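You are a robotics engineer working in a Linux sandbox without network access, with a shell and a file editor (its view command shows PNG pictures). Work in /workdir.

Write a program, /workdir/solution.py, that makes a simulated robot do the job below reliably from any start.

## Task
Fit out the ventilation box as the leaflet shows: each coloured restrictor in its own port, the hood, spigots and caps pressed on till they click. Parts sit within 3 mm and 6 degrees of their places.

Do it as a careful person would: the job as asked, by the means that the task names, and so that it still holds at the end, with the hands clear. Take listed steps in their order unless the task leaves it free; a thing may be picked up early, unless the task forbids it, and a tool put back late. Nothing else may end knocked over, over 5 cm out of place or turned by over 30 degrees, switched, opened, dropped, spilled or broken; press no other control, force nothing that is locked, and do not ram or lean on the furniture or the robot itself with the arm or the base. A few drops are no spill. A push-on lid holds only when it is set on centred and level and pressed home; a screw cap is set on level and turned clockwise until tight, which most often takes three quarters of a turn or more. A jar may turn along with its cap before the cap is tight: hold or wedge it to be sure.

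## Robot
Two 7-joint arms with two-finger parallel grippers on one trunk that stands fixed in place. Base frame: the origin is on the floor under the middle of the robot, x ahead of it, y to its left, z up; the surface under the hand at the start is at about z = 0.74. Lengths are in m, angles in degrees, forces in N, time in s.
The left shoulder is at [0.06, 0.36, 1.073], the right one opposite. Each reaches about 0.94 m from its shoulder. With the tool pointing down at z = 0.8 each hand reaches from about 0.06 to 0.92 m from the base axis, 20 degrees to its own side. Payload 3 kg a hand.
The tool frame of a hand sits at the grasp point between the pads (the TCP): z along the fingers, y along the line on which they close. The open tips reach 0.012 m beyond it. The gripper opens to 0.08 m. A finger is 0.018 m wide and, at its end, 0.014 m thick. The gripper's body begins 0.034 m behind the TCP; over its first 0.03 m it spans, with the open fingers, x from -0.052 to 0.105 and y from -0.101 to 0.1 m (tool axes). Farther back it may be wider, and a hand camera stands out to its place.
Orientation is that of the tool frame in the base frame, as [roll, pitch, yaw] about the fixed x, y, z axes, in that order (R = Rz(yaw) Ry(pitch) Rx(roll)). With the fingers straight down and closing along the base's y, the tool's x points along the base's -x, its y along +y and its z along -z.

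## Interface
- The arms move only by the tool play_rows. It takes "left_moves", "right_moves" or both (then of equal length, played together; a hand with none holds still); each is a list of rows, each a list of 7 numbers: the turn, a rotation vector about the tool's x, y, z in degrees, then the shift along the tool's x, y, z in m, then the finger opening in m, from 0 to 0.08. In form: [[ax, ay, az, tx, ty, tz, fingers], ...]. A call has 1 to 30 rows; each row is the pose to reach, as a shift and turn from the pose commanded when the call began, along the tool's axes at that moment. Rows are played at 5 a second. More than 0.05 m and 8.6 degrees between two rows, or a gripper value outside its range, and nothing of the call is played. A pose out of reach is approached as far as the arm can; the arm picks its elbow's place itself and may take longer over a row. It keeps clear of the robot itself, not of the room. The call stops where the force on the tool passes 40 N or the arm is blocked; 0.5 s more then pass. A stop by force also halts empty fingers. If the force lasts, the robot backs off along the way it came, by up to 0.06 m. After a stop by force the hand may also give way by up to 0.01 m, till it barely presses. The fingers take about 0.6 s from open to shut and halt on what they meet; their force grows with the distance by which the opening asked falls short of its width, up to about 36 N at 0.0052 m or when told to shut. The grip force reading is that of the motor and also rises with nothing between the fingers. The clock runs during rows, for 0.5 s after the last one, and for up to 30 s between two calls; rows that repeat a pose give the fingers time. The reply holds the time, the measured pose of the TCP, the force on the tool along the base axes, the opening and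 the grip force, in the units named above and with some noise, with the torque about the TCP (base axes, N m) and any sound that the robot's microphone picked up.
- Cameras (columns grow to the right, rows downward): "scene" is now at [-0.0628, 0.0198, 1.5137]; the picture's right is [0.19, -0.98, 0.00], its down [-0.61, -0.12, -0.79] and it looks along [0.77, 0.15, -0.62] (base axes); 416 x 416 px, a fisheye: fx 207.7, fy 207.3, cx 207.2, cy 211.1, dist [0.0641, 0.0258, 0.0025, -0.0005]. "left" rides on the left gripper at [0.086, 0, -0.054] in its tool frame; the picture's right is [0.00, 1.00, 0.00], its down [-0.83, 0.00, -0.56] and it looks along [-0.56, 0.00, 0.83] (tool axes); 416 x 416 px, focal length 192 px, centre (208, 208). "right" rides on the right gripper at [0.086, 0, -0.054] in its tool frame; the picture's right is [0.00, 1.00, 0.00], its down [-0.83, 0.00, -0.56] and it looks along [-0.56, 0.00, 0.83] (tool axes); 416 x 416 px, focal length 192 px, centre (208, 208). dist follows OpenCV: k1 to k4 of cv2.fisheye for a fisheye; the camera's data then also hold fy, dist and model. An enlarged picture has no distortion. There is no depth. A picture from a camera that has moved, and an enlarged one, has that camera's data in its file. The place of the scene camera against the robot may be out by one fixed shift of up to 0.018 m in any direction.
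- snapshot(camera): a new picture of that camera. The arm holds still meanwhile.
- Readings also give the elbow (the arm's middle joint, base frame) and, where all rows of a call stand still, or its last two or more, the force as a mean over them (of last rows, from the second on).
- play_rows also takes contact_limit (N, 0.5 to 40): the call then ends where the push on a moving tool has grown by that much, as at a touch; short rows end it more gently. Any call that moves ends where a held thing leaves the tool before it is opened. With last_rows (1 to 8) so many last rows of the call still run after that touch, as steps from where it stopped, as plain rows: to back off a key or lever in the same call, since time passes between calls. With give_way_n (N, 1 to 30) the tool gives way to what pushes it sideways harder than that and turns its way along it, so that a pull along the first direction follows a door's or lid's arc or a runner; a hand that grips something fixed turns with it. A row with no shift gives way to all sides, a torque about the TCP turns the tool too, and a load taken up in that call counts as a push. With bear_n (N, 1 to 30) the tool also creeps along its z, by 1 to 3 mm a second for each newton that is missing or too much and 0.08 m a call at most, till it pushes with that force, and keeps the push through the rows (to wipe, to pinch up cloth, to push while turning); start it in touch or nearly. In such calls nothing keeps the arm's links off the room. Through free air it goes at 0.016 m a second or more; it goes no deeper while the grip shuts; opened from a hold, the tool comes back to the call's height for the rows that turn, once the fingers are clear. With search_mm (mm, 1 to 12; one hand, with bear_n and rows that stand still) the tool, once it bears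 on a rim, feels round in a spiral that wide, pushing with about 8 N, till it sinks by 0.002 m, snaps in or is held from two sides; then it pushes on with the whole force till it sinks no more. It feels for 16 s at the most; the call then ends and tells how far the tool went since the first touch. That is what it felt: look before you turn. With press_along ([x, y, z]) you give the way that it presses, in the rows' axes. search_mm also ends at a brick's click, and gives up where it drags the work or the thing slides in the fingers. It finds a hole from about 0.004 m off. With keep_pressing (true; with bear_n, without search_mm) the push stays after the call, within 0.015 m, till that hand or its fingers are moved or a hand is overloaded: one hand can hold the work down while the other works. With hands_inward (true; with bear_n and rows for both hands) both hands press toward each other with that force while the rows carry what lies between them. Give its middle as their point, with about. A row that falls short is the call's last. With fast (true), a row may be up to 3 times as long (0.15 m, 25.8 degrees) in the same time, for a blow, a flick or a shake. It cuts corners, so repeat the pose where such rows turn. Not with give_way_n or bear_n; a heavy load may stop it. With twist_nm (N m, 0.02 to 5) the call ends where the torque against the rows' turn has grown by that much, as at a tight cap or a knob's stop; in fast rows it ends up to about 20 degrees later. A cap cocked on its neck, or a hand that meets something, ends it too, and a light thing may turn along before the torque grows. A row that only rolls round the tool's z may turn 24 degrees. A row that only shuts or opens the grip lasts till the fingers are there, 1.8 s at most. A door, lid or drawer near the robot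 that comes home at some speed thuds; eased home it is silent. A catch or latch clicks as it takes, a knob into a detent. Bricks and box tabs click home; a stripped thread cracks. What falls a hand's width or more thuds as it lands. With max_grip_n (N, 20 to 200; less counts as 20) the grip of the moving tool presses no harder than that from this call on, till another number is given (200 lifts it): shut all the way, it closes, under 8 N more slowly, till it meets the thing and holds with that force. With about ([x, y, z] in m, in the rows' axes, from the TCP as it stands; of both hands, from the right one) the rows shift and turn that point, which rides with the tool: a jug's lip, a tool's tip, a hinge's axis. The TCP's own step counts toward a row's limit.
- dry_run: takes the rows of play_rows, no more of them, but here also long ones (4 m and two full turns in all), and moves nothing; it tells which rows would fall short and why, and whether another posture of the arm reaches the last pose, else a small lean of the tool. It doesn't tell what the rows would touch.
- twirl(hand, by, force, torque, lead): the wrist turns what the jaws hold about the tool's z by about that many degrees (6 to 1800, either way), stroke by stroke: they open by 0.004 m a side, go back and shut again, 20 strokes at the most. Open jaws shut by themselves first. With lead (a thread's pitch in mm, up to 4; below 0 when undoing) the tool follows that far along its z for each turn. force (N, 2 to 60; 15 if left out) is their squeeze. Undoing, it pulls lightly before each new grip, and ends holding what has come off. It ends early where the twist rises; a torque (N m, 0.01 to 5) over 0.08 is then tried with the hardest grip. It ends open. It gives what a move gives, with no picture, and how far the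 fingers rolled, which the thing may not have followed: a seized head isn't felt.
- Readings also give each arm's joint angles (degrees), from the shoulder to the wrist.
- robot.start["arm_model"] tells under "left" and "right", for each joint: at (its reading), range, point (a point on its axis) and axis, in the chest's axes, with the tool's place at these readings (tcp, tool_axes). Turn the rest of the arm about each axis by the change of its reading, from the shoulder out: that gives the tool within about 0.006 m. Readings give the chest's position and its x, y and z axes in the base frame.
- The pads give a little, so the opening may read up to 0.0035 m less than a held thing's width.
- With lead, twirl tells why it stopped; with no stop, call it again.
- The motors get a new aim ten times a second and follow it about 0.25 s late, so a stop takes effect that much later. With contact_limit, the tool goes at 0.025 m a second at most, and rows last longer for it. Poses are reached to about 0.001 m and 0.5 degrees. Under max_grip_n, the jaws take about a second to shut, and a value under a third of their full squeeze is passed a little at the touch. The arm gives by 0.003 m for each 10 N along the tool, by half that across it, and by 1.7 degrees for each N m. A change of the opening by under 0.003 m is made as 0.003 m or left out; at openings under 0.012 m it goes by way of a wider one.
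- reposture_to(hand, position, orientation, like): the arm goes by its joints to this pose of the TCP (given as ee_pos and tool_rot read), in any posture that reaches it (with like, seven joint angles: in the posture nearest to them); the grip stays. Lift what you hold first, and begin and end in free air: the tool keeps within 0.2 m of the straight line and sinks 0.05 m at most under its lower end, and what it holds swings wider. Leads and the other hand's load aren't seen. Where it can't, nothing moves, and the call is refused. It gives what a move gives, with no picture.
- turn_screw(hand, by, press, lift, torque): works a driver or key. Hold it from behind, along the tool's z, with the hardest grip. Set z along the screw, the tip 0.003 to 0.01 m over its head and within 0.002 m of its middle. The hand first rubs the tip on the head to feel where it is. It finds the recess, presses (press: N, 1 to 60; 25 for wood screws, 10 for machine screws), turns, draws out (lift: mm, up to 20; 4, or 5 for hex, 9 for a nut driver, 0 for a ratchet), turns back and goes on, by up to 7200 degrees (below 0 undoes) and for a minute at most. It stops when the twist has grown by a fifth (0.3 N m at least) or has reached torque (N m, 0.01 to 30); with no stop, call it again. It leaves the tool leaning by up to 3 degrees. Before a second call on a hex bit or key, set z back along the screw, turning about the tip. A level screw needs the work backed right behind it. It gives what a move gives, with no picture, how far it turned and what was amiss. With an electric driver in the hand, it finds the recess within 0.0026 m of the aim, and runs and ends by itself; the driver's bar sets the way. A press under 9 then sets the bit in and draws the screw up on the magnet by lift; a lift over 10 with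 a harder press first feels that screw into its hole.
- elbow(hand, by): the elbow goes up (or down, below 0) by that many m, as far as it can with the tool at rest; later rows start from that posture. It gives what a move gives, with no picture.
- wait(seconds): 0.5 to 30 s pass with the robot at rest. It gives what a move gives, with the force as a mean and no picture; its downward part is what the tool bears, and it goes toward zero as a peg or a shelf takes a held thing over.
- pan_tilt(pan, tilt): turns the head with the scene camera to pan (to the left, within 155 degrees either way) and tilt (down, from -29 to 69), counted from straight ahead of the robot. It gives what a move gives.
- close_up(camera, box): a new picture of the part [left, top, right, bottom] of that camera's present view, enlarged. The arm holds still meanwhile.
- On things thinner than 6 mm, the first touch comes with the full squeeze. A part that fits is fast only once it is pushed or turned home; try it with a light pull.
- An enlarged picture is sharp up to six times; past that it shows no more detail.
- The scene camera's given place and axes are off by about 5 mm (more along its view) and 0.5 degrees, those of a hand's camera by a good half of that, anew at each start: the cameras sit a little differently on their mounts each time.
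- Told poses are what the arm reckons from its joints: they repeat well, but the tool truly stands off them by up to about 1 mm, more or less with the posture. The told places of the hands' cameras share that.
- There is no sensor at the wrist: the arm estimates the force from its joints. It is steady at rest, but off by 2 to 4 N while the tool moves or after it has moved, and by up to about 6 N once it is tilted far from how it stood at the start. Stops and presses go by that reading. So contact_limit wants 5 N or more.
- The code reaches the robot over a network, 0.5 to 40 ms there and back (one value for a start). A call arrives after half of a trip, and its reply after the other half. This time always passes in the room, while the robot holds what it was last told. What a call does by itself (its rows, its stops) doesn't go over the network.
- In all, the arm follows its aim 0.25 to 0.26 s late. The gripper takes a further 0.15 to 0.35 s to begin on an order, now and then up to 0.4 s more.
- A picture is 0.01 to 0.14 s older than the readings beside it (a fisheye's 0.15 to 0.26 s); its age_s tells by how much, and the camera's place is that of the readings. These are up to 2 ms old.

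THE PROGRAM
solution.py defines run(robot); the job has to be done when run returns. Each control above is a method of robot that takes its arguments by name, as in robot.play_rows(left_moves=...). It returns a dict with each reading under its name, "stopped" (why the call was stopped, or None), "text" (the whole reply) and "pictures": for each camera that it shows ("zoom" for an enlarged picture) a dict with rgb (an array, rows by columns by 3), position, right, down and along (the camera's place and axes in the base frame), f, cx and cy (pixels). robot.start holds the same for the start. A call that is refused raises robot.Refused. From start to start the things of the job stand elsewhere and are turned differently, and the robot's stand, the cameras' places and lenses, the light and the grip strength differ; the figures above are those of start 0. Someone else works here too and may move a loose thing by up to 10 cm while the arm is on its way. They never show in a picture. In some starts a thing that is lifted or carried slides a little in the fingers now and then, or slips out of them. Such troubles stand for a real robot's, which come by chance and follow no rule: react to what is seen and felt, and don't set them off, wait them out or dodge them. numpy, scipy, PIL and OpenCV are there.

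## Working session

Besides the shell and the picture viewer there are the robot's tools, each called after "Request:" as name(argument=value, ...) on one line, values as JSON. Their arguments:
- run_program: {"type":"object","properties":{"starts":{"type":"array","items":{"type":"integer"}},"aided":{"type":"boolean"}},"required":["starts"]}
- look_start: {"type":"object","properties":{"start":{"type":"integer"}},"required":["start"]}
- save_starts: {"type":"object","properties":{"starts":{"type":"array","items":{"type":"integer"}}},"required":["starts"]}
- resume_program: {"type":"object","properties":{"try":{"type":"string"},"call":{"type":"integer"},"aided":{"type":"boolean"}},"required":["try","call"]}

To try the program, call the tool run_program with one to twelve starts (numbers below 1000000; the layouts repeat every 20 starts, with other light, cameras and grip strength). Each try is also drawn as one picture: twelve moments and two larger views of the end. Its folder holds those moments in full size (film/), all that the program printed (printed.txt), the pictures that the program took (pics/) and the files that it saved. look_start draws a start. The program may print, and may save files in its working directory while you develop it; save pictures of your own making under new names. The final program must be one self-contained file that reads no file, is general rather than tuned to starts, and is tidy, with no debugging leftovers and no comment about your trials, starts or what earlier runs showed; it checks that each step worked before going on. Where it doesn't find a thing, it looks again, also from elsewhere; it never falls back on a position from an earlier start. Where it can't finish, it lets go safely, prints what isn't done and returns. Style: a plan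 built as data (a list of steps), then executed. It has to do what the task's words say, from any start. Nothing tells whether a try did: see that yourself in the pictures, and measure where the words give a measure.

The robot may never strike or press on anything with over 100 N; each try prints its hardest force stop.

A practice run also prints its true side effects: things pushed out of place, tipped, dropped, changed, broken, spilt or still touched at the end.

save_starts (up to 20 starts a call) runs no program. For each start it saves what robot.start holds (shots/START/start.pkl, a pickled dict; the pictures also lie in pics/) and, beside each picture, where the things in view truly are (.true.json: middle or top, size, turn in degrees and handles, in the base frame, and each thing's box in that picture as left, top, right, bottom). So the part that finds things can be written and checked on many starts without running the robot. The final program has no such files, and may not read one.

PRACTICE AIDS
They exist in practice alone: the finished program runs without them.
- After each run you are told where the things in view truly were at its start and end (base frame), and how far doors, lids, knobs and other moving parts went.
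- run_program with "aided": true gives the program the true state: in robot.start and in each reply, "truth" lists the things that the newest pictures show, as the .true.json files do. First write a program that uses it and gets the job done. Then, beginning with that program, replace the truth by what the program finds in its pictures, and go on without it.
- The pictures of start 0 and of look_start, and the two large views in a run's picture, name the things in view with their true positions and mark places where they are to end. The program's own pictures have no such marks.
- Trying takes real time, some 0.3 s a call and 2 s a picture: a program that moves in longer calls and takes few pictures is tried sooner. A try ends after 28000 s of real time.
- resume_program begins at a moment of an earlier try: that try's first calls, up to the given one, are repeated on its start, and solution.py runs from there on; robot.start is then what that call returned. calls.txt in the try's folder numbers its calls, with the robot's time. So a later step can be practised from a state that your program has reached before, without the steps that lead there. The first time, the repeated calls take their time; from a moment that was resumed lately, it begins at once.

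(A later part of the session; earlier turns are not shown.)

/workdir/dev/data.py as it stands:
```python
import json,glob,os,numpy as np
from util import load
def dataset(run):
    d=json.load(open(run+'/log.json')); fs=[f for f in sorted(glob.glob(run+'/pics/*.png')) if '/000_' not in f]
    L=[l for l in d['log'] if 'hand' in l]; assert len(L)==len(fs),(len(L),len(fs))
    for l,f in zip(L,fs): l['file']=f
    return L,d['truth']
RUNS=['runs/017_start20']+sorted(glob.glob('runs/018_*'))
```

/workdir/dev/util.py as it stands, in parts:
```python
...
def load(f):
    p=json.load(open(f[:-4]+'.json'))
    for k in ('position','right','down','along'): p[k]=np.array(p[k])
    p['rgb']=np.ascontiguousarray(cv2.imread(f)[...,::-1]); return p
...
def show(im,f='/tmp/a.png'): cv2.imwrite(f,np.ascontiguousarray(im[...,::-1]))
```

View /tmp/a.png

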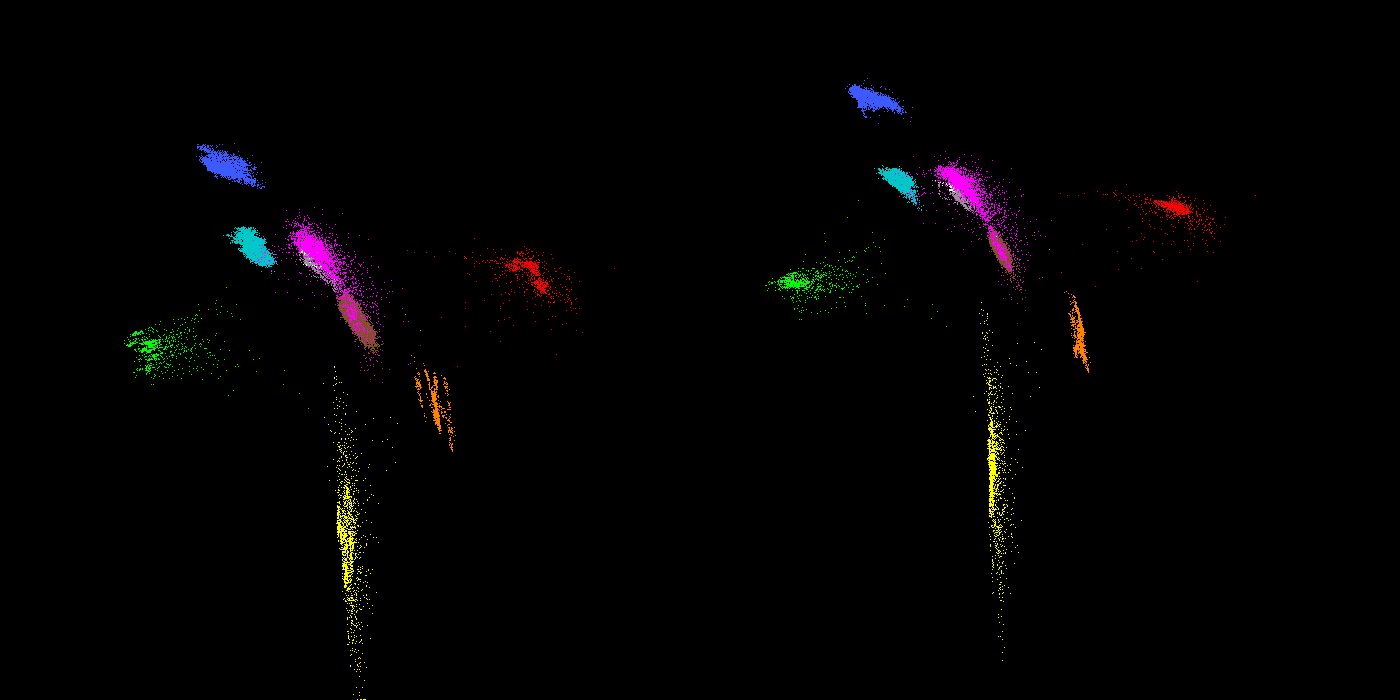

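```bash
cd /workdir && cat > src/a_geometry.py <<'E'
"""Fit out the ventilation box as its leaflet shows.

The job is the list STEPS. For each step a hand looks at the part, takes it, measures it in the
fingers and against the housing, sets it in and checks the result. Lengths are in m, angles in
degrees, and poses are 4 x 4 matrices.
"""
import itertools
from collections import namedtuple
from dataclasses import dataclass, field
from functools import lru_cache

import cv2
import numpy as np
from numpy.linalg import inv, norm
from scipy.optimize import least_squares
from scipy.spatial import ConvexHull
from scipy.spatial.transform import Rotation


# ---------------------------------------------------------------- geometry

def shift(x=0.0, y=0.0, z=0.0):
    pose = np.eye(4)
    pose[:3, 3] = x, y, z
    return pose


def nudge(step):
    """The pose made of a shift (first three numbers) and a rotation vector in radians."""
    pose = shift(*step[:3])
    pose[:3, :3] = cv2.Rodrigues(np.array(step[3:], float))[0]
    return pose


def turn(x=0.0, y=0.0, z=0.0):
    return nudge([0, 0, 0, *np.radians([x, y, z])])


def step_of(pose):
    """The inverse of nudge."""
    return np.r_[pose[:3, 3], Rotation.from_matrix(pose[:3, :3]).as_rotvec()]


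def place(pose, points):
    return np.asarray(points) @ pose[:3, :3].T + pose[:3, 3]


def heading(vector):
    return np.degrees(np.arctan2(vector[1], vector[0]))


def slant(pose):
    """The angle between the z axis of a pose and the vertical."""
    return np.degrees(np.arccos(min(1.0, abs(pose[2, 2]))))


def wrap(angle, period=360):
    return (angle + period / 2) % period - period / 2


def unit(vectors):
    return vectors / np.maximum(norm(vectors, axis=-1, keepdims=True), 1e-12)


def circle(radius, z=0.0, sides=32):
    angles = np.arange(sides) * 2 * np.pi / sides
    return np.c_[radius * np.cos(angles), radius * np.sin(angles), np.full(sides, z)]


def rectangle(xs, ys, z=0.0):
    return np.array([[xs[0], ys[0], z], [xs[1], ys[0], z], [xs[1], ys[1], z], [xs[0], ys[1], z]])


class Solid:
    """A convex solid."""

    def __init__(self, *corners):
        self.corners = np.vstack(corners)
        hull = ConvexHull(self.corners)
        planes = hull.equations[np.unique(hull.equations.round(5), axis=0, return_index=True)[1]]
        self.normals, self.offsets = planes[:, :3], planes[:, 3]
        self.middle = (self.corners.min(0) + self.corners.max(0)) / 2
        self.radius = norm(self.corners - self.middle, axis=1).max()

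    def distance(self, points):
        """A lower bound of the distance of points from the solid, negative inside."""
        return (points @ self.normals.T + self.offsets).max(-1)

    def hides(self, eye, points, margin=0.0):
        """Which of the points lie behind the solid, grown by margin, as seen from eye."""
        near = self.normals @ eye + self.offsets - margin
        slope = (eye - points) @ self.normals.T
        cut = near / np.where(abs(slope) < 1e-12, 1e-12, slope)
        enter = np.where(slope > -1e-12, cut, 0).max(-1).clip(0)
        leave = np.where(slope > -1e-12, 1, cut).min(-1)
        return enter < np.minimum(leave, 1 - 0.002 / norm(eye - points, axis=-1))


def block(xs, ys, zs):
    return Solid(rectangle(xs, ys, zs[0]), rectangle(xs, ys, zs[1]))


def lathe(*profile, sides=32):
    """The solid of revolution through the (radius, height) pairs."""
    return Solid(*(circle(radius, z, sides) for radius, z in profile))


def ring(inner, outer, bottom, top, sides=32):
    rims = np.array([circle(r, z, sides) for r in (inner, outer) for z in (bottom, top)])
    return [Solid(rims[:, i - 1], rims[:, i]) for i in range(sides)]


Body = namedtuple("Body", "solids pose")
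E
cat > src/b_things.py <<'E'


# ---------------------------------------------------------------- the things of the job

TABLE, BOARD, DECK = 0.740, 0.749, 0.829        # heights of the table, the board, the housing's top
COLLAR, BORE = 0.009, 0.021                     # height and inner radius of a port's collar

# The housing's frame lies in its top face, with x pointing away from the filter slot.
SLOT = -0.1065
PORTS = {"lounge": (-0.035, 0.045), "spare 1": (0.050, 0.045), "bed 1": (0.135, 0.045),
         "study": (-0.035, -0.045), "bed 2": (0.050, -0.045), "spare 2": (0.135, -0.045)}
CASE = block((-0.145, 0.175), (-0.095, 0.095), (BOARD - DECK, 0))
INLET = block((-0.175, -0.145), (-0.062, 0.062), (BOARD - DECK, -0.008))
COLLARS = [Solid(circle(0.024, z, 12) + (x, y, 0) ) if False else
           Solid(circle(0.024, 0, 12) + (x, y, 0), circle(0.024, COLLAR, 12) + (x, y, 0))
           for x, y in PORTS.values() for z in (0,)]
DISCS = [circle(0.018) + (x, y, 0) for x, y in PORTS.values()]
LABELS = [rectangle((x - 0.0228, x + 0.0228), np.sign(y) * 0.085 + np.array([-0.0065, 0.0065]))
          for x, y in PORTS.values()]
TOP = rectangle((-0.145, 0.175), (-0.095, 0.095))


@dataclass(eq=False)
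class Kind:
    """A kind of part. Its frame lies in the middle of its underside."""
    name: str
    colour: str
    solids: list
    count: int

    def __post_init__(self):
        self.hull = Solid(*(solid.corners for solid in self.solids))
        self.size = np.ptp(self.hull.corners, axis=0)
        self.round = abs(self.size[0] - self.size[1]) < 0.001


def restrictor(colour, hole, count):
    solids = ring(hole, 0.020, 0, 0.005) + [block((-hole, hole), (-0.003, 0.003), (0, 0.005)),
                                            lathe((0.006, 0), (0.006, 0.021), (0.005, 0.022), sides=16)]
    return Kind(colour + " restrictor", colour, solids, count)


FILTER = Kind("filter", "white", [block((-0.006, 0.006), (-0.070, 0.070), (0, 0.072))], 1)
HOOD = Kind("hood", "orange", [block((-0.013, 0.013), (-0.078, 0.078), (0, 0.021))], 1)
GREEN = restrictor("green", 0.015, 1)
YELLOW = restrictor("yellow", 0.012, 2)
RED = restrictor("red", 0.009, 1)
SPIGOT = Kind("spigot", "black", [lathe((0.0288, 0), (0.0288, 0.0125)),
                                  lathe((0.024, 0.0125), (0.024, 0.050))], 4)
SEAL = Kind("seal", "blue", ring(0.0255, 0.0295, 0, 0.011), 4)
CAP = Kind("cap", "white", [lathe((0.0288, 0), (0.0288, 0.013), (0.026, 0.016))], 2)
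KINDS = [FILTER, HOOD, GREEN, YELLOW, RED, SPIGOT, SEAL, CAP]


@lru_cache(maxsize=None)
def gripper(opening):
    """The solids of a gripper in its tool frame: two fingers, then its body, camera and wrist."""
    fingers = []
    for side in (1, -1):
        inner = side * opening / 2
        fingers.append(Solid(rectangle((-0.009, 0.009), (inner, inner + side * 0.014), 0.012),
                             rectangle((-0.012, 0.012), (inner, inner + side * 0.028), -0.034)))
    return fingers + [
        Solid(rectangle((-0.021, 0.021), (-0.101, 0.101), -0.034),
              rectangle((-0.029, 0.029), (-0.104, 0.104), -0.062),
              rectangle((-0.029, 0.029), (-0.100, 0.100), -0.110)),
        block((-0.053, -0.025), (-0.019, 0.019), (-0.086, -0.046)),
        block((0.076, 0.114), (-0.015, 0.015), (-0.100, -0.049)),
        lathe((0.060, -0.112), (0.090, -0.118), (0.090, -0.250), sides=12)]
E
cat > src/c_vision.py <<'E'


# ---------------------------------------------------------------- pictures

# Colours as (log red/green, log blue/green) in a picture that is balanced on the board.
CHROMA = {"board": (0.32, -0.39), "table": (-0.27, 0.02), "grey": (0.06, -0.03), "blue": (-0.46, 0.49),
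          "green": (-0.80, -0.57), "yellow": (0.28, -1.15), "red": (1.25, -0.14), "orange": (0.79, -0.88)}


def ramp(values, low, high):
    return np.clip((values - low) / (high - low), 0, 1)


def chroma_of(rgb):
    logs = np.log(rgb + 4)
    return logs[..., [0, 2]] - logs[..., [1]]


class Camera:
    """What is learnt about a hand's camera: its colour cast and how it sits on its mount."""

    def __init__(self):
        self.cast = np.zeros(2)
        self.error = np.eye(4)

    def balance(self, views):
        chroma = np.vstack([chroma_of(view.rgb).reshape(-1, 2) for view in views]) - CHROMA["board"]
        for tolerance in (0.2, 0.12):
            board = chroma[norm(chroma - self.cast, axis=1) < tolerance]
            if len(board) > 2000:
                self.cast = np.median(board, axis=0)


class View:
    """A picture of a hand's camera, with the gripper that is in its way."""

    def __init__(self, picture, camera, hand):
        self.camera, self.hand = camera, hand
        self.rgb = cv2.GaussianBlur(np.asarray(picture["rgb"], np.float32), (0, 0), 0.7)
        self.f = picture["f"]
        self.centre = np.array([picture["cx"], picture["cy"]])
        self.size = np.array(self.rgb.shape[1::-1])
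        self.told = shift(*picture["position"])
        axes = np.column_stack([picture[name] for name in ("right", "down", "along")])
        self.told[:3, :3] = Rotation.from_matrix(axes).as_matrix()
        self.tints = {}

    @property
    def pose(self):
        return self.told @ self.camera.error

    def project(self, points):
        """Pixels of points, and the size of a pixel at each of them."""
        local = place(inv(self.pose), points)
        grain = np.maximum(local[..., 2], 1e-3) / self.f
        return self.centre + local[..., :2] / grain[..., None], grain

    def shows(self, points, bodies=()):
        pixels, _ = self.project(points)
        shown = ((pixels > 4) & (pixels < self.size - 4)).all(-1)
        for body, margin in [(self.hand, 0.0015)] + [(body, 0.0) for body in bodies]:
            back = inv(body.pose)
            eye, local = place(back, self.pose[:3, 3]), place(back, points)
            rays = unit(local - eye)
            for solid in body.solids:
                near = shown & (norm(np.cross(solid.middle - eye, rays), axis=-1) < solid.radius + margin)
                shown[near] = ~solid.hides(eye, local[near], margin)
        return shown

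    @staticmethod
    def sample(image, pixels):
        pixels = (pixels - 0.5).clip(-10, 5000).astype(np.float32)
        return cv2.remap(image, pixels[..., 0], pixels[..., 1], cv2.INTER_LINEAR,
                         borderMode=cv2.BORDER_REPLICATE)

    def tint(self, name):
        """How much each pixel has of a colour, from 0 to 1; 'light' and 'dark' count by contrast."""
        if not self.tints:
            chroma = chroma_of(self.rgb) - self.camera.cast.astype(np.float32)
            apart = {colour: norm(chroma - np.float32(spot), axis=-1) for colour, spot in CHROMA.items()}
            for colour in CHROMA:
                others = np.min([apart[other] for other in CHROMA if other != colour], axis=0)
                self.tints[colour] = ramp(others - apart[colour], -0.16, 0.16)
            light = np.log(self.rgb.mean(-1) + 4)
            usual = np.median(light)
            ground = self.tints["board"] > 0.8
            if ground.mean() > 0.1:
                usual = np.median(light[ground])
            dull = 1 - ramp(apart["grey"], 0.45, 0.7)
            self.tints["white"] = self.tints["grey"] * ramp(light - usual, -0.6, 0.1)
            self.tints["black"] = dull * ramp(usual - light + 0.3 * self.tints["grey"], 0.45, 1.0)
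            self.tints["light"], self.tints["dark"] = 2.5 * light, -2.5 * light
        return self.tints[name]


# ---------------------------------------------------------------- fitting models to edges

Edges = namedtuple("Edges", "points pixels normals grain tints")
Fit = namedtuple("Fit", "pose support length")


def strokes(starts, ends, tints, pose, view):
    """Points every few pixels along segments that run clockwise round a region in the picture."""
    (first, _), (last, _) = view.project(place(pose, starts)), view.project(place(pose, ends))
    lengths = norm(last - first, axis=1).clip(1e-6, 2000)
    walked = np.cumsum(lengths)
    spacing = max(2.0, walked[-1] / 1500)
    marks = np.arange(spacing / 2, walked[-1], spacing)
    index = np.searchsorted(walked, marks)
    share = 1 - (walked[index] - marks) / lengths[index]
    points = starts[index] + share[:, None] * (ends - starts)[index]
    normals = unit(last - first)[index][:, ::-1] * (1, -1)
    pixels, grain = view.project(place(pose, points))
    return Edges(points, pixels, normals, grain, np.asarray(tints)[index])


def pick_edges(edges, chosen):
    return Edges(*(column[chosen] for column in edges))


def silhouette(solids, pose, view):
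    """The pixels that solids cover, and the segments round each solid."""
    mask = np.zeros(view.rgb.shape[:2], np.float32)
    starts, ends = [], []
    pixels, _ = view.project(place(pose, np.vstack([solid.corners for solid in solids])))
    pixels = pixels.clip(-5000, 5000).astype(np.float32)
    for solid, flat in zip(solids, np.split(pixels, np.cumsum([len(s.corners) for s in solids]))):
        order = cv2.convexHull(flat, returnPoints=False).ravel()
        cv2.fillConvexPoly(mask, np.int32(flat[order] * 16 - 8), 1.0, shift=4)
        starts.append(solid.corners[order])
        ends.append(solid.corners[np.roll(order, -1)])
    return mask, np.vstack(starts), np.vstack(ends)


def part_edges(kind, pose, view):
    mask, starts, ends = silhouette(kind.solids, pose, view)
    edges = strokes(starts, ends, [kind.colour] * len(starts), pose, view)
    if not len(edges.points):
        return edges
    beside = edges.pixels[:, None] + edges.normals[:, None] * np.array([[2.0], [3.0]])
    return pick_edges(edges, view.sample(mask, beside).max(1) < 0.5)


def housing_edges(pose, view):
    loops = [(loop[::-1], tint) for loops, tint in ((DISCS, "dark"), (LABELS, "light"), ([TOP], "grey"))
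             for loop in loops]
    edges = strokes(np.vstack([loop for loop, _ in loops]),
                    np.vstack([np.roll(loop, -1, axis=0) for loop, _ in loops]),
                    [tint for loop, tint in loops for _ in loop], pose, view)
    eye = place(inv(pose), view.pose[:3, 3])
    at_rim = edges.points + (eye - edges.points) * COLLAR / eye[2]
    from_port = norm(at_rim[:, None, :2] - np.array(list(PORTS.values())), axis=-1).min(1)
    on_top = edges.tints == "grey"
    outward = np.where(abs(edges.points[:, 1]) > TOP[2, 1] - 1e-6, abs(eye[1]) * np.sign(eye[1] * edges.points[:, 1]) - TOP[2, 1],
                       (eye[0] - edges.points[:, 0]) * np.sign(edges.points[:, 0]))
    return pick_edges(edges, np.where(edges.tints == "dark", from_port < BORE - 0.001,
                                      np.where(on_top, outward < 0, from_port > 0.026)))


def match(edges, view, reach, slide):
    """Find each edge point in the picture, within reach of where the best common slide puts it.

    Returns how far out each was found, in pixels, and how clear it is, from 0 to 1.
    """
    grain = np.median(edges.grain)
    reach, slide = max(1.5, reach / grain), int(slide / grain)
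    half = int(2 * (reach + 1.42 * slide)) + 7
    steps = np.arange(-half, half + 1) / 2
    pixels = edges.pixels[:, None] + steps[:, None] * edges.normals[:, None]
    colour = view.sample(view.rgb, pixels)
    tint = np.zeros(pixels.shape[:2])
    for name in set(edges.tints):
        tint[edges.tints == name] = view.sample(view.tint(name), pixels[edges.tints == name])
    sharp = norm(colour[:, 5:-3] - colour[:, 3:-5], axis=-1)
    right = np.clip(tint[:, :-8] - tint[:, 8:], 0, 1)
    steps, half = steps[4:-4], half - 4
    clear = right * sharp / (sharp + 6)
    rows = np.arange(len(clear))
    expected = np.zeros(len(clear))
    if slide:
        stride = max(1, slide // 12)
        line = np.arange(-(slide // stride), slide // stride + 1) * stride
        out = np.array(list(itertools.product(line, line))) @ edges.normals.T
        wide = cv2.dilate(clear, np.ones((1, 2 * stride + 1)))
        wide = cv2.blur(wide, (3, 1))
        expected = out[wide[rows, np.rint(2 * out).astype(int) + half].sum(1).argmax()]
    near = abs(steps - expected[:, None]) <= reach
    best = np.where(near, sharp * np.sqrt(right), 0).argmax(1).clip(1, len(steps) - 2)
    before, peak, after = (sharp[rows, best + i] for i in (-1, 0, 1))
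    between = np.clip((after - before) / (2 * np.maximum(2 * peak - before - after, 1e-3)), -1, 1)
    return steps[best] + between / 2, clear[rows, best] * near[rows, best]


def fit(edges_of, guess, views, freedom, bodies=(), slide=0.008, pivot=(0, 0, 0), start=None):
    """Move a model from guess until its edges lie on those of the pictures.

    freedom holds how far it may be expected to shift (m) and turn (degrees) along and about its own
    axes through pivot. The result's support is the share of the visible edge that was found.
    """
    spread = np.r_[freedom[:3], np.radians(freedom[3:])]
    base, off = guess @ shift(*pivot), shift(*-np.array(pivot))
    step = np.zeros(6) if start is None else step_of(inv(base) @ start @ inv(off))
    support = length = 0.0
    for reach, slide in ((0.0025, slide), (0.002, 0), (0.0012, 0), (0.0008, 0)):
        pose = base @ nudge(step) @ off
        found = []
        for view in views:
            edges = edges_of(pose, view)
            edges = pick_edges(edges, view.shows(place(pose, edges.points), bodies))
            if len(edges.points) < 10:
                continue
            out, clear = match(edges, view, reach, slide)
            seen = edges.pixels + out[:, None] * edges.normals - view.centre
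            planes = unit(np.c_[edges.normals, -(edges.normals * seen).sum(1) / view.f])
            to_model = inv(base) @ view.pose
            planes = planes @ to_model[:3, :3].T
            found.append(np.c_[edges.points - pivot, planes, planes @ to_model[:3, 3],
                               0.0001 + 0.35 * edges.grain, clear, np.full(len(out), 1 / len(out)), edges.grain])
        if not found:
            return Fit(pose, 0.0, 0.0)
        found = np.vstack(found)
        points, planes, (offsets, noise, clear, share, grain) = found[:, :3], found[:, 3:6], found[:, 6:].T
        for _ in range(5):
            moved = place(nudge(step), points)
            misses = (moved * planes).sum(1) - offsets
            weights = 40 * share * clear / noise ** 2 / (1 + (misses / np.maximum(reach / 3, noise)) ** 2) ** 2
            slopes = np.c_[planes, np.cross(moved - step[:3], planes)]
            change = np.linalg.solve(slopes.T @ (weights[:, None] * slopes) + np.diag(spread ** -2.0),
                                     -slopes.T @ (weights * misses) - step / spread ** 2)
            step = np.r_[step[:3] + change[:3], step_of(nudge(change) @ nudge(step))[3:]]
        support = float(np.mean((clear > 0.15) & (abs(misses) < 0.0004 + noise)))
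        length = float(2 * grain.sum())
    return Fit(base @ nudge(step) @ off, support, length)
E
cat > dev/core.py <<'E'
import glob,json,sys,os,time
sys.path.insert(0,'/workdir/dev')
for _f in sorted(glob.glob('/workdir/src/[a-y]_*.py')): exec(compile(open(_f).read(),_f,'exec'))
from util import load, show
from data import dataset, RUNS
np.set_printoptions(precision=2,suppress=True,linewidth=170)
def tool_pose(l):
    T=shift(*l['pos']); T[:3,:3]=Rotation.from_euler('xyz',l['rot'],degrees=True).as_matrix(); return T
def views_of(run):
    L,T=dataset(run); cams={h:Camera() for h in('left','right')}
    for l in L: l['view']=View(load(l['file']),cams[l['hand']],Body(gripper(0.08),tool_pose(l)))
    for h in cams: cams[h].balance([l['view'] for l in L if l['hand']==h and l['tag']=='over'])
    return L,T,cams
def kind_of(t):
    n=t['name']
    for k in KINDS:
        if (k.name.split()[0] in n) if 'restr' in k.name else n.endswith(k.name): return k
def true_housing(T):
    t=[t for t in T if 'housing' in t['name']][0]; return shift(*t['centre'][:2],DECK)@turn(z=t['yaw'])
def true_pose(t):
    return shift(*t['centre'])@turn(z=t['yaw'])@shift(z=-t['size'][2]/2)
def overlay(view,edges_of,pose,bodies=(),k=2,box=None):
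    im=cv2.resize(view.rgb,None,fx=k,fy=k,interpolation=cv2.INTER_CUBIC).clip(0,255).astype('u1')
    e=edges_of(pose,view); e=pick_edges(e,view.shows(place(pose,e.points),bodies))
    if len(e.points)>5:
        out,clear=match(e,view,.001,0)
        for p,o,c,g in zip(e.pixels,out,clear,e.grain):
            x,y=(p*k).astype(int); im[y:y+1+(k>2),x:x+1+(k>2)]=(0,255,0) if c>.15 and abs(o)*g<.0005+.35*g else (255,0,255)
    return im
def grid(ims,n):
    ims=list(ims)
    while len(ims)%n: ims.append(ims[0]*0)
    return np.vstack([np.hstack(ims[i:i+n]) for i in range(0,len(ims),n)])
E
cat > /tmp/t1.py <<'E'
import sys; sys.path.insert(0,'dev')
from core import *
ims=[]; acc=0;n=0
for run in RUNS:
    L,T,cams=views_of(run); H=true_housing(T); s=''
    for l in L:
        if l['tag']!='cal': continue
        t0=time.time(); f=fit(housing_edges,H,[l['view']],(.005,.005,.004,.6,.6,1)); 
        d=step_of(inv(H)@f.pose); s+=f' | {f.support:.2f} {d[:3]*1000}'
        if len(ims)<4 and l['hand']=='left' and run!=RUNS[0]: ims.append(overlay(l['view'],housing_edges,f.pose))
        if f.support>.6:
            xs=np.arange(-.19,.19,.00025); ys=np.arange(.11,-.11,-.00025); X=np.dstack([*np.meshgrid(xs,ys),np.zeros((len(ys),len(xs)))])
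            px,g=l['view'].project(place(f.pose,X)); w=((px>0)&(px<[416,360])).all(-1)/g**4
            acc=acc+l['view'].sample(l['view'].rgb,px)*w[...,None]; n=n+w
    print(run[-8:],s,round(time.time()-t0,2))
show(grid(ims,2)); show((acc/(n[...,None]+1)).astype('u1'),'/tmp/b.png')
E
python /tmp/t1.py
```

```text
_start20  | 0.00 [0. 0. 0.] | 0.00 [0. 0. 0.] | 0.00 [0. 0. 0.] | 0.00 [0. 0. 0.] | 0.00 [0. 0. 0.] | 0.00 [0. 0. 0.] 0.0
_start32  | 0.00 [0. 0. 0.] | 0.00 [0. 0. 0.] | 0.00 [0. 0. 0.] | 0.00 [0. 0. 0.] | 0.00 [0. 0. 0.] | 0.00 [0. 0. 0.] 0.0
_start35  | 0.00 [0. 0. 0.] | 0.00 [0. 0. 0.] | 0.00 [0. 0. 0.] | 0.00 [0. 0. 0.] | 0.00 [0. 0. 0.] | 0.00 [0. 0. 0.] 0.0
_start43  | 0.00 [0. 0. 0.] | 0.00 [0. 0. 0.] | 0.00 [0. 0. 0.] | 0.00 [0. 0. 0.] | 0.00 [0. 0. 0.] | 0.00 [0. 0. 0.] 0.0
_start47  | 0.00 [0. 0. 0.] | 0.00 [0. 0. 0.] | 0.00 [0. 0. 0.] | 0.00 [0. 0. 0.] | 0.00 [0. 0. 0.] | 0.00 [0. 0. 0.] 0.0
_start51  | 0.00 [0. 0. 0.] | 0.00 [0. 0. 0.] | 0.00 [0. 0. 0.] | 0.00 [0. 0. 0.] | 0.00 [0. 0. 0.] | 0.00 [0. 0. 0.] 0.0
_start62  | 0.00 [0. 0. 0.] | 0.00 [0. 0. 0.] | 0.00 [0. 0. 0.] | 0.00 [0. 0. 0.] | 0.00 [0. 0. 0.] | 0.00 [0. 0. 0.] 0.0
_start73  | 0.00 [0. 0. 0.] | 0.00 [0. 0. 0.] | 0.00 [0. 0. 0.] | 0.00 [0. 0. 0.] | 0.00 [0. 0. 0.] | 0.00 [0. 0. 0.] 0.0
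_start84  | 0.00 [-0.  0.  0.] | 0.00 [-0.  0.  0.] | 0.00 [-0.  0.  0.] | 0.00 [-0.  0.  0.] | 0.00 [-0.  0.  0.] | 0.00 [-0.  0.  0.] 0.0Traceback (most recent call last):
  File "/tmp/t1.py", line 16, in <module>
    show(grid(ims,2)); show((acc/(n[...,None]+1)).astype('u1'),'/tmp/b.png')
                                  ~^^^^^^^^^^
TypeError: 'int' object is not subscriptable
```

View /tmp/a.png

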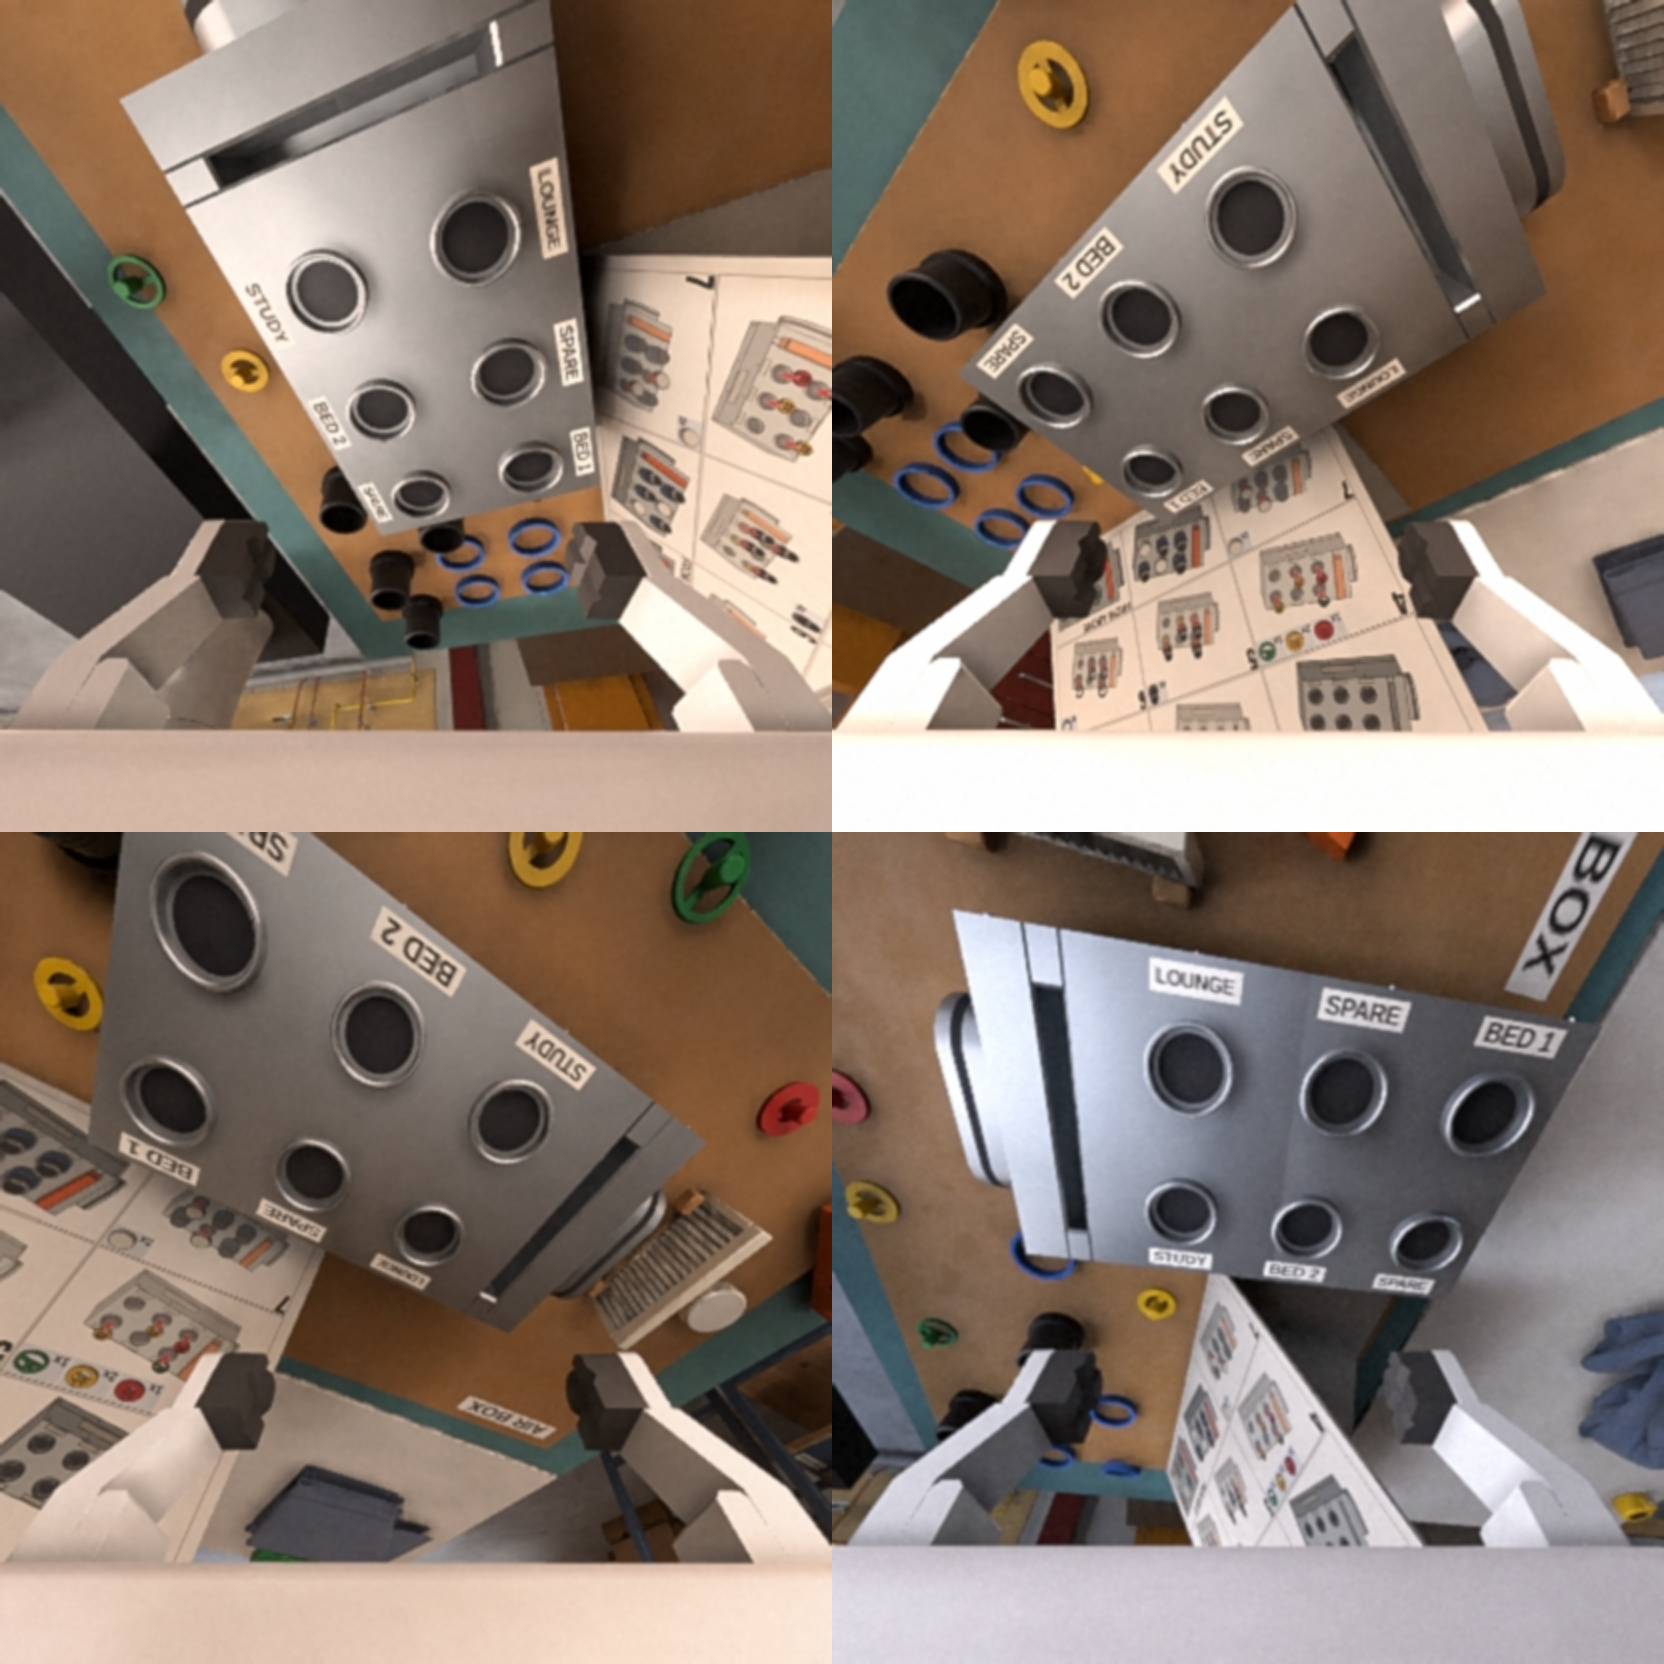

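View /tmp/b.png

```text
The path /tmp/b.png does not exist. Please provide a valid path.
```

```bash
cd /workdir && sed -i 's/Body(gripper(0.08),tool_pose(l))/Body(gripper(0.08)[:3],tool_pose(l))/' dev/core.py && sed -i 's/len(ims)<4 and/len(ims)<2 and/; s/f.pose))$/f.pose)[:620])/' /tmp/t1.py && python /tmp/t1.py
```

```text
_start20  | 0.60 [ 3.44 -1.3  -3.26] | 0.64 [ 2.11  4.12 -3.65] | 0.40 [-2.23  0.74 -0.28] | 0.70 [ 1.24  4.45 -0.28] | 0.64 [-2.05  2.44 -1.42] | 0.65 [-2.32 -2.54 -0.71] 0.22
_start32  | 0.63 [-1.31  2.09 -2.25] | 0.64 [-2.58  0.43 -2.04] | 0.77 [-1.11 -0.91 -1.75] | 0.60 [-3.19 -3.4   2.84] | 0.55 [ 3.44 -4.17  3.05] | 0.43 [ 0.09 -0.04  4.33] 0.05
_start35  | 0.56 [-0.5   0.18 -4.55] | 0.59 [ 1.13 -0.26 -4.49] | 0.54 [ 2.23  0.98 -4.48] | 0.72 [ 0.44 -3.1   0.19] | 0.64 [ 4.26 -1.86  0.26] | 0.67 [4.17 2.87 1.76] 0.2
_start43  | 0.60 [ 0.39 -0.75  0.93] | 0.75 [ 0.73 -0.06 -0.37] | 0.60 [-0.17  0.15  0.5 ] | 0.37 [-0.79  0.54  0.3 ] | 0.51 [-4.58 -3.13 -1.46] | 0.62 [-0.31 -5.34 -1.48] 0.2
_start47  | 0.64 [ 3.59 -1.06 -6.8 ] | 0.64 [ 1.4   4.1  -6.12] | 0.39 [-2.   -0.01 -2.15] | 0.54 [-3.75 -1.89  5.08] | 0.57 [ 1.08 -1.46  5.72] | 0.51 [1.97 2.59 5.91] 0.05
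_start51  | 0.70 [-0.65  0.44 -1.99] | 0.74 [-1.05  1.25 -2.01] | 0.62 [-0.99 -0.05 -2.31] | 0.59 [-2.05  2.39  2.04] | 0.59 [-1.32  0.1   2.07] | 0.69 [1.43 0.4  1.79] 0.21
_start62  | 0.68 [ 3.48  0.63 -4.5 ] | 0.65 [ 0.64  3.28 -4.35] | 0.38 [-0.23 -0.69 -0.7 ] | 0.57 [ 1.78 -1.09  2.48] | 0.62 [ 3.62 -0.21  3.25] | 0.59 [2.53 1.29 3.15] 0.05
_start73  | 0.64 [-0.2   1.86 -1.77] | 0.64 [-1.47  0.72 -1.13] | 0.68 [-0.41 -1.34 -1.42] | 0.33 [-0.31 -0.33 -0.99] | 0.37 [0.66 0.54 0.09] | 0.34 [-1.17 -1.4  -0.48] 0.05
_start84  | 0.43 [ 0.97 -0.59  0.13] | 0.27 [ 0.56  2.24 -0.95] | 0.35 [1.74 4.92 1.12] | 0.53 [-0.65  1.3   1.74] | 0.54 [0.32 0.58 2.12] | 0.52 [1.47 1.06 1.35] 0.07
```

View /tmp/a.png

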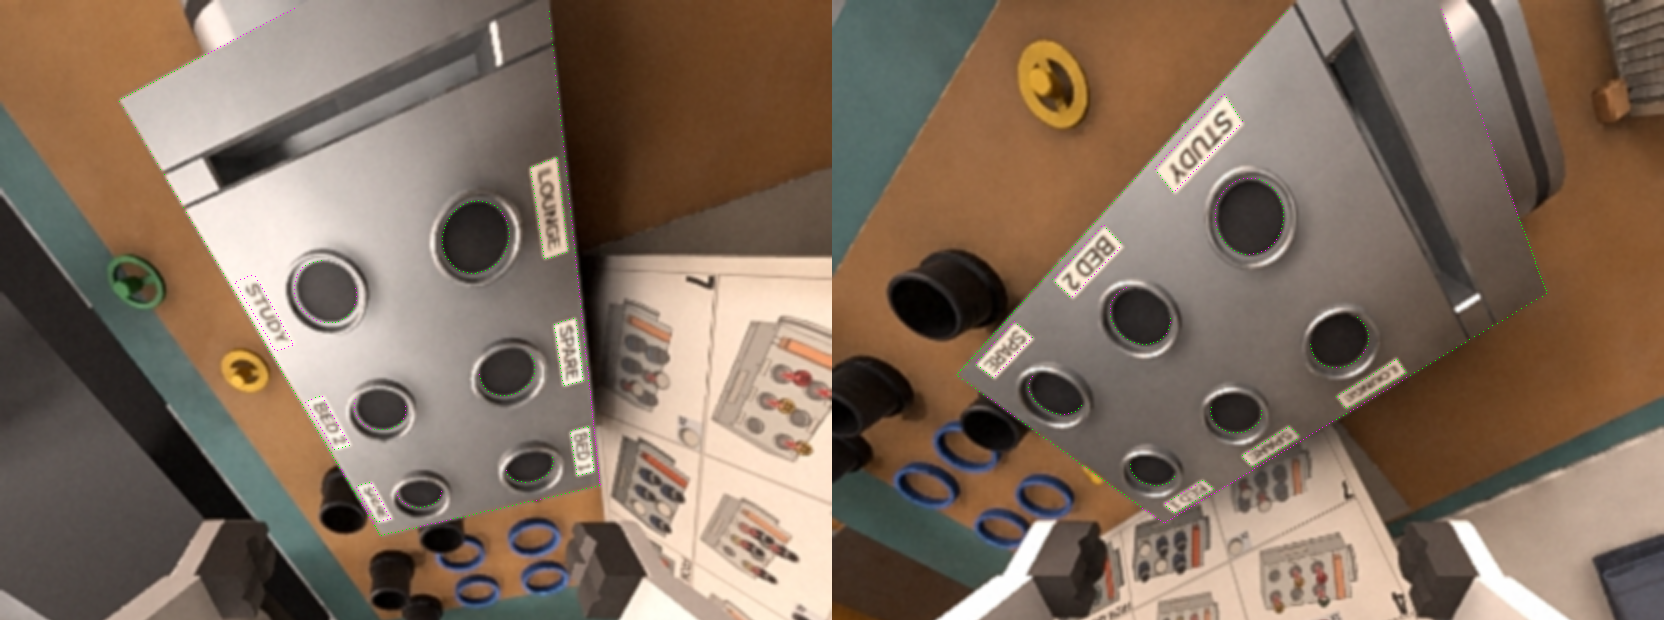

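View /tmp/b.png

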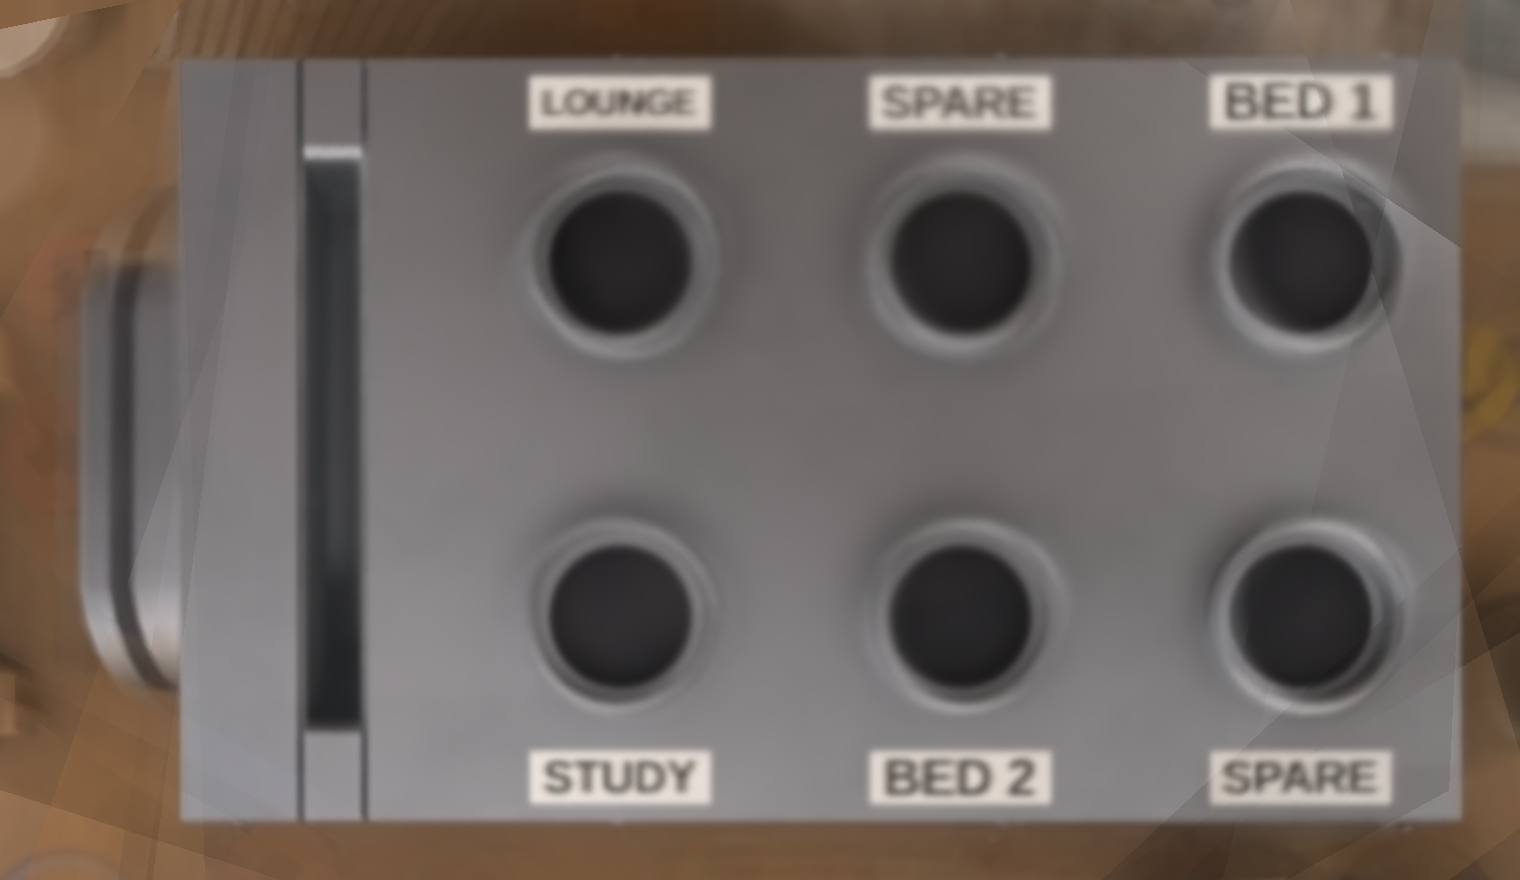

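```bash
cd /workdir && python - <<'E'
s=open('src/b_things.py').read()
s=s.replace("0.045)","0.044)").replace("SLOT = -0.1065","SLOT = -0.107").replace("np.sign(y) * 0.085 + np.array([-0.0065, 0.0065])","np.sign(y) * 0.084 + np.array([-0.0067, 0.0067])").replace("x - 0.0228, x + 0.0228","x - 0.0229, x + 0.0229")
a=s.index("COLLARS ="); b=s.index("DISCS =")
s=s[:a]+"COLLARS = [Solid(lathe((0.024, 0), (0.024, COLLAR), sides=12).corners + (x, y, 0)) for x, y in PORTS.values()]\n"+s[b:]
open('src/b_things.py','w').write(s)
E
cat > /tmp/t2.py <<'E'
import sys; sys.path.insert(0,'dev')
from core import *
res=[]
for run in RUNS:
    L,T,cams=views_of(run); H=true_housing(T); s=''
    for l in L:
        if l['tag']!='cal': continue
        v=l['view']
        f=fit(housing_edges,H,[v],(.02,.02,.02,2,2,3),slide=.012); f=fit(housing_edges,f.pose,[v],(.02,.02,.02,2,2,3),slide=.004)
        d=step_of(inv(H)@f.pose); s+=f' | {f.support:.2f} z{d[2]*1000:.1f} t{slant(f.pose):.2f}'
        e=housing_edges(f.pose,v); e=pick_edges(e,v.shows(place(f.pose,e.points))); out,clear=match(e,v,.0015,0)
        # in-plane displacement of the edge
        P=e.points; J=[(v.project(place(f.pose,P+dd))[0]-e.pixels)/1e-3 for dd in((1e-3,0,0),(0,1e-3,0))]
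        g=np.c_[(J[0]*e.normals).sum(1),(J[1]*e.normals).sum(1)]; n=unit(g); m=out/norm(g,axis=1)*1000
        ok=(clear>.3)&(e.grain<.0014)
        if f.support>.6: res+= [(t,*p[:2],*nn,mm) for t,p,nn,mm in zip(e.tints[ok],P[ok],n[ok],m[ok])]
    print(run[-8:],s)
t=np.array([r[0] for r in res]); A=np.array([r[1:] for r in res])
for name,(x,y) in PORTS.items():
    k=(t=='dark')&(np.hypot(A[:,0]-x,A[:,1]-y)<.03); print(name,'disc dx,dy,dr',np.linalg.lstsq(np.c_[A[k,2:4],np.ones(k.sum())],A[k,4],rcond=None)[0],end=' label +x,-x,+y,-y ')
    k=(t=='light')&(abs(A[:,0]-x)<.03)&(A[:,1]*y>0); print(np.array([np.median(A[k&(A[:,2:4]@d>.9),4]) for d in((1,0),(-1,0),(0,1),(0,-1))]))
k=t=='grey'; print('top',np.array([np.median(A[k&(A[:,2:4]@d>.9),4]) for d in((1,0),(-1,0),(0,1),(0,-1))]))
E
python /tmp/t2.py
```

```text
_start20  | 0.73 z-3.0 t0.07 | 0.78 z-3.7 t0.07 | 0.39 z0.9 t1.08 | 0.75 z0.1 t0.05 | 0.81 z-1.3 t0.17 | 0.76 z-0.3 t0.13
_start32  | 0.78 z-1.7 t0.05 | 0.81 z-2.0 t0.20 | 0.85 z-1.6 t0.22 | 0.82 z4.2 t0.53 | 0.79 z4.6 t0.41 | 0.45 z4.8 t0.72
_start35  | 0.74 z-4.7 t0.14 | 0.74 z-4.2 t0.03 | 0.73 z-4.6 t0.04 | 0.79 z2.0 t0.20 | 0.68 z1.6 t0.56 | 0.73 z2.1 t0.43
_start43  | 0.80 z0.6 t0.29 | 0.88 z0.6 t0.35 | 0.83 z0.3 t0.30 | 0.75 z-3.3 t0.23 | 0.57 z-2.2 t0.49 | 0.73 z-1.4 t0.35
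_start47  | 0.72 z-6.5 t0.31 | 0.81 z-6.1 t0.06 | 0.85 z-6.0 t0.24 | 0.80 z6.5 t0.59 | 0.84 z6.7 t0.19 | 0.71 z6.9 t0.37
_start51  | 0.84 z-1.8 t0.16 | 0.87 z-1.8 t0.11 | 0.82 z-2.2 t0.16 | 0.74 z2.3 t0.03 | 0.68 z2.4 t0.09 | 0.79 z2.1 t0.24
_start62  | 0.80 z-4.2 t0.04 | 0.79 z-4.3 t0.12 | 0.83 z-4.1 t0.13 | 0.75 z2.9 t0.04 | 0.77 z3.2 t0.20 | 0.77 z3.5 t0.34
_start73  | 0.71 z-1.2 t0.15 | 0.82 z-1.0 t0.28 | 0.79 z-1.2 t0.29 | 0.82 z-4.9 t0.19 | 0.45 z0.4 t1.64 | 0.74 z-4.8 t0.07
_start84  | 0.75 z-3.9 t0.61 | 0.41 z-0.6 t1.97 | 0.49 z-0.4 t2.57 | 0.70 z2.5 t0.44 | 0.74 z1.7 t0.18 | 0.67 z2.2 t0.39
lounge disc dx,dy,dr [-0.   -0.18  0.12] label +x,-x,+y,-y [-0.16 -0.16  0.03 -0.  ]
spare 1 disc dx,dy,dr [-0.12 -0.1   0.07] label +x,-x,+y,-y [-0.14 -0.13  0.08  0.04]
bed 1 disc dx,dy,dr [ 0.05 -0.14 -0.02] label +x,-x,+y,-y [-0.12 -0.25  0.28  0.05]
study disc dx,dy,dr [ 0.07  0.11 -0.07] label +x,-x,+y,-y [-0.29 -0.12  0.03 -0.07]
bed 2 disc dx,dy,dr [-0.06  0.1  -0.12] label +x,-x,+y,-y [-0.14 -0.2   0.07 -0.01]
spare 2 disc dx,dy,dr [-0.05  0.07 -0.12] label +x,-x,+y,-y [ 0.16 -0.35  0.01 -0.03]
top [0.01 0.   0.02 0.05]
```

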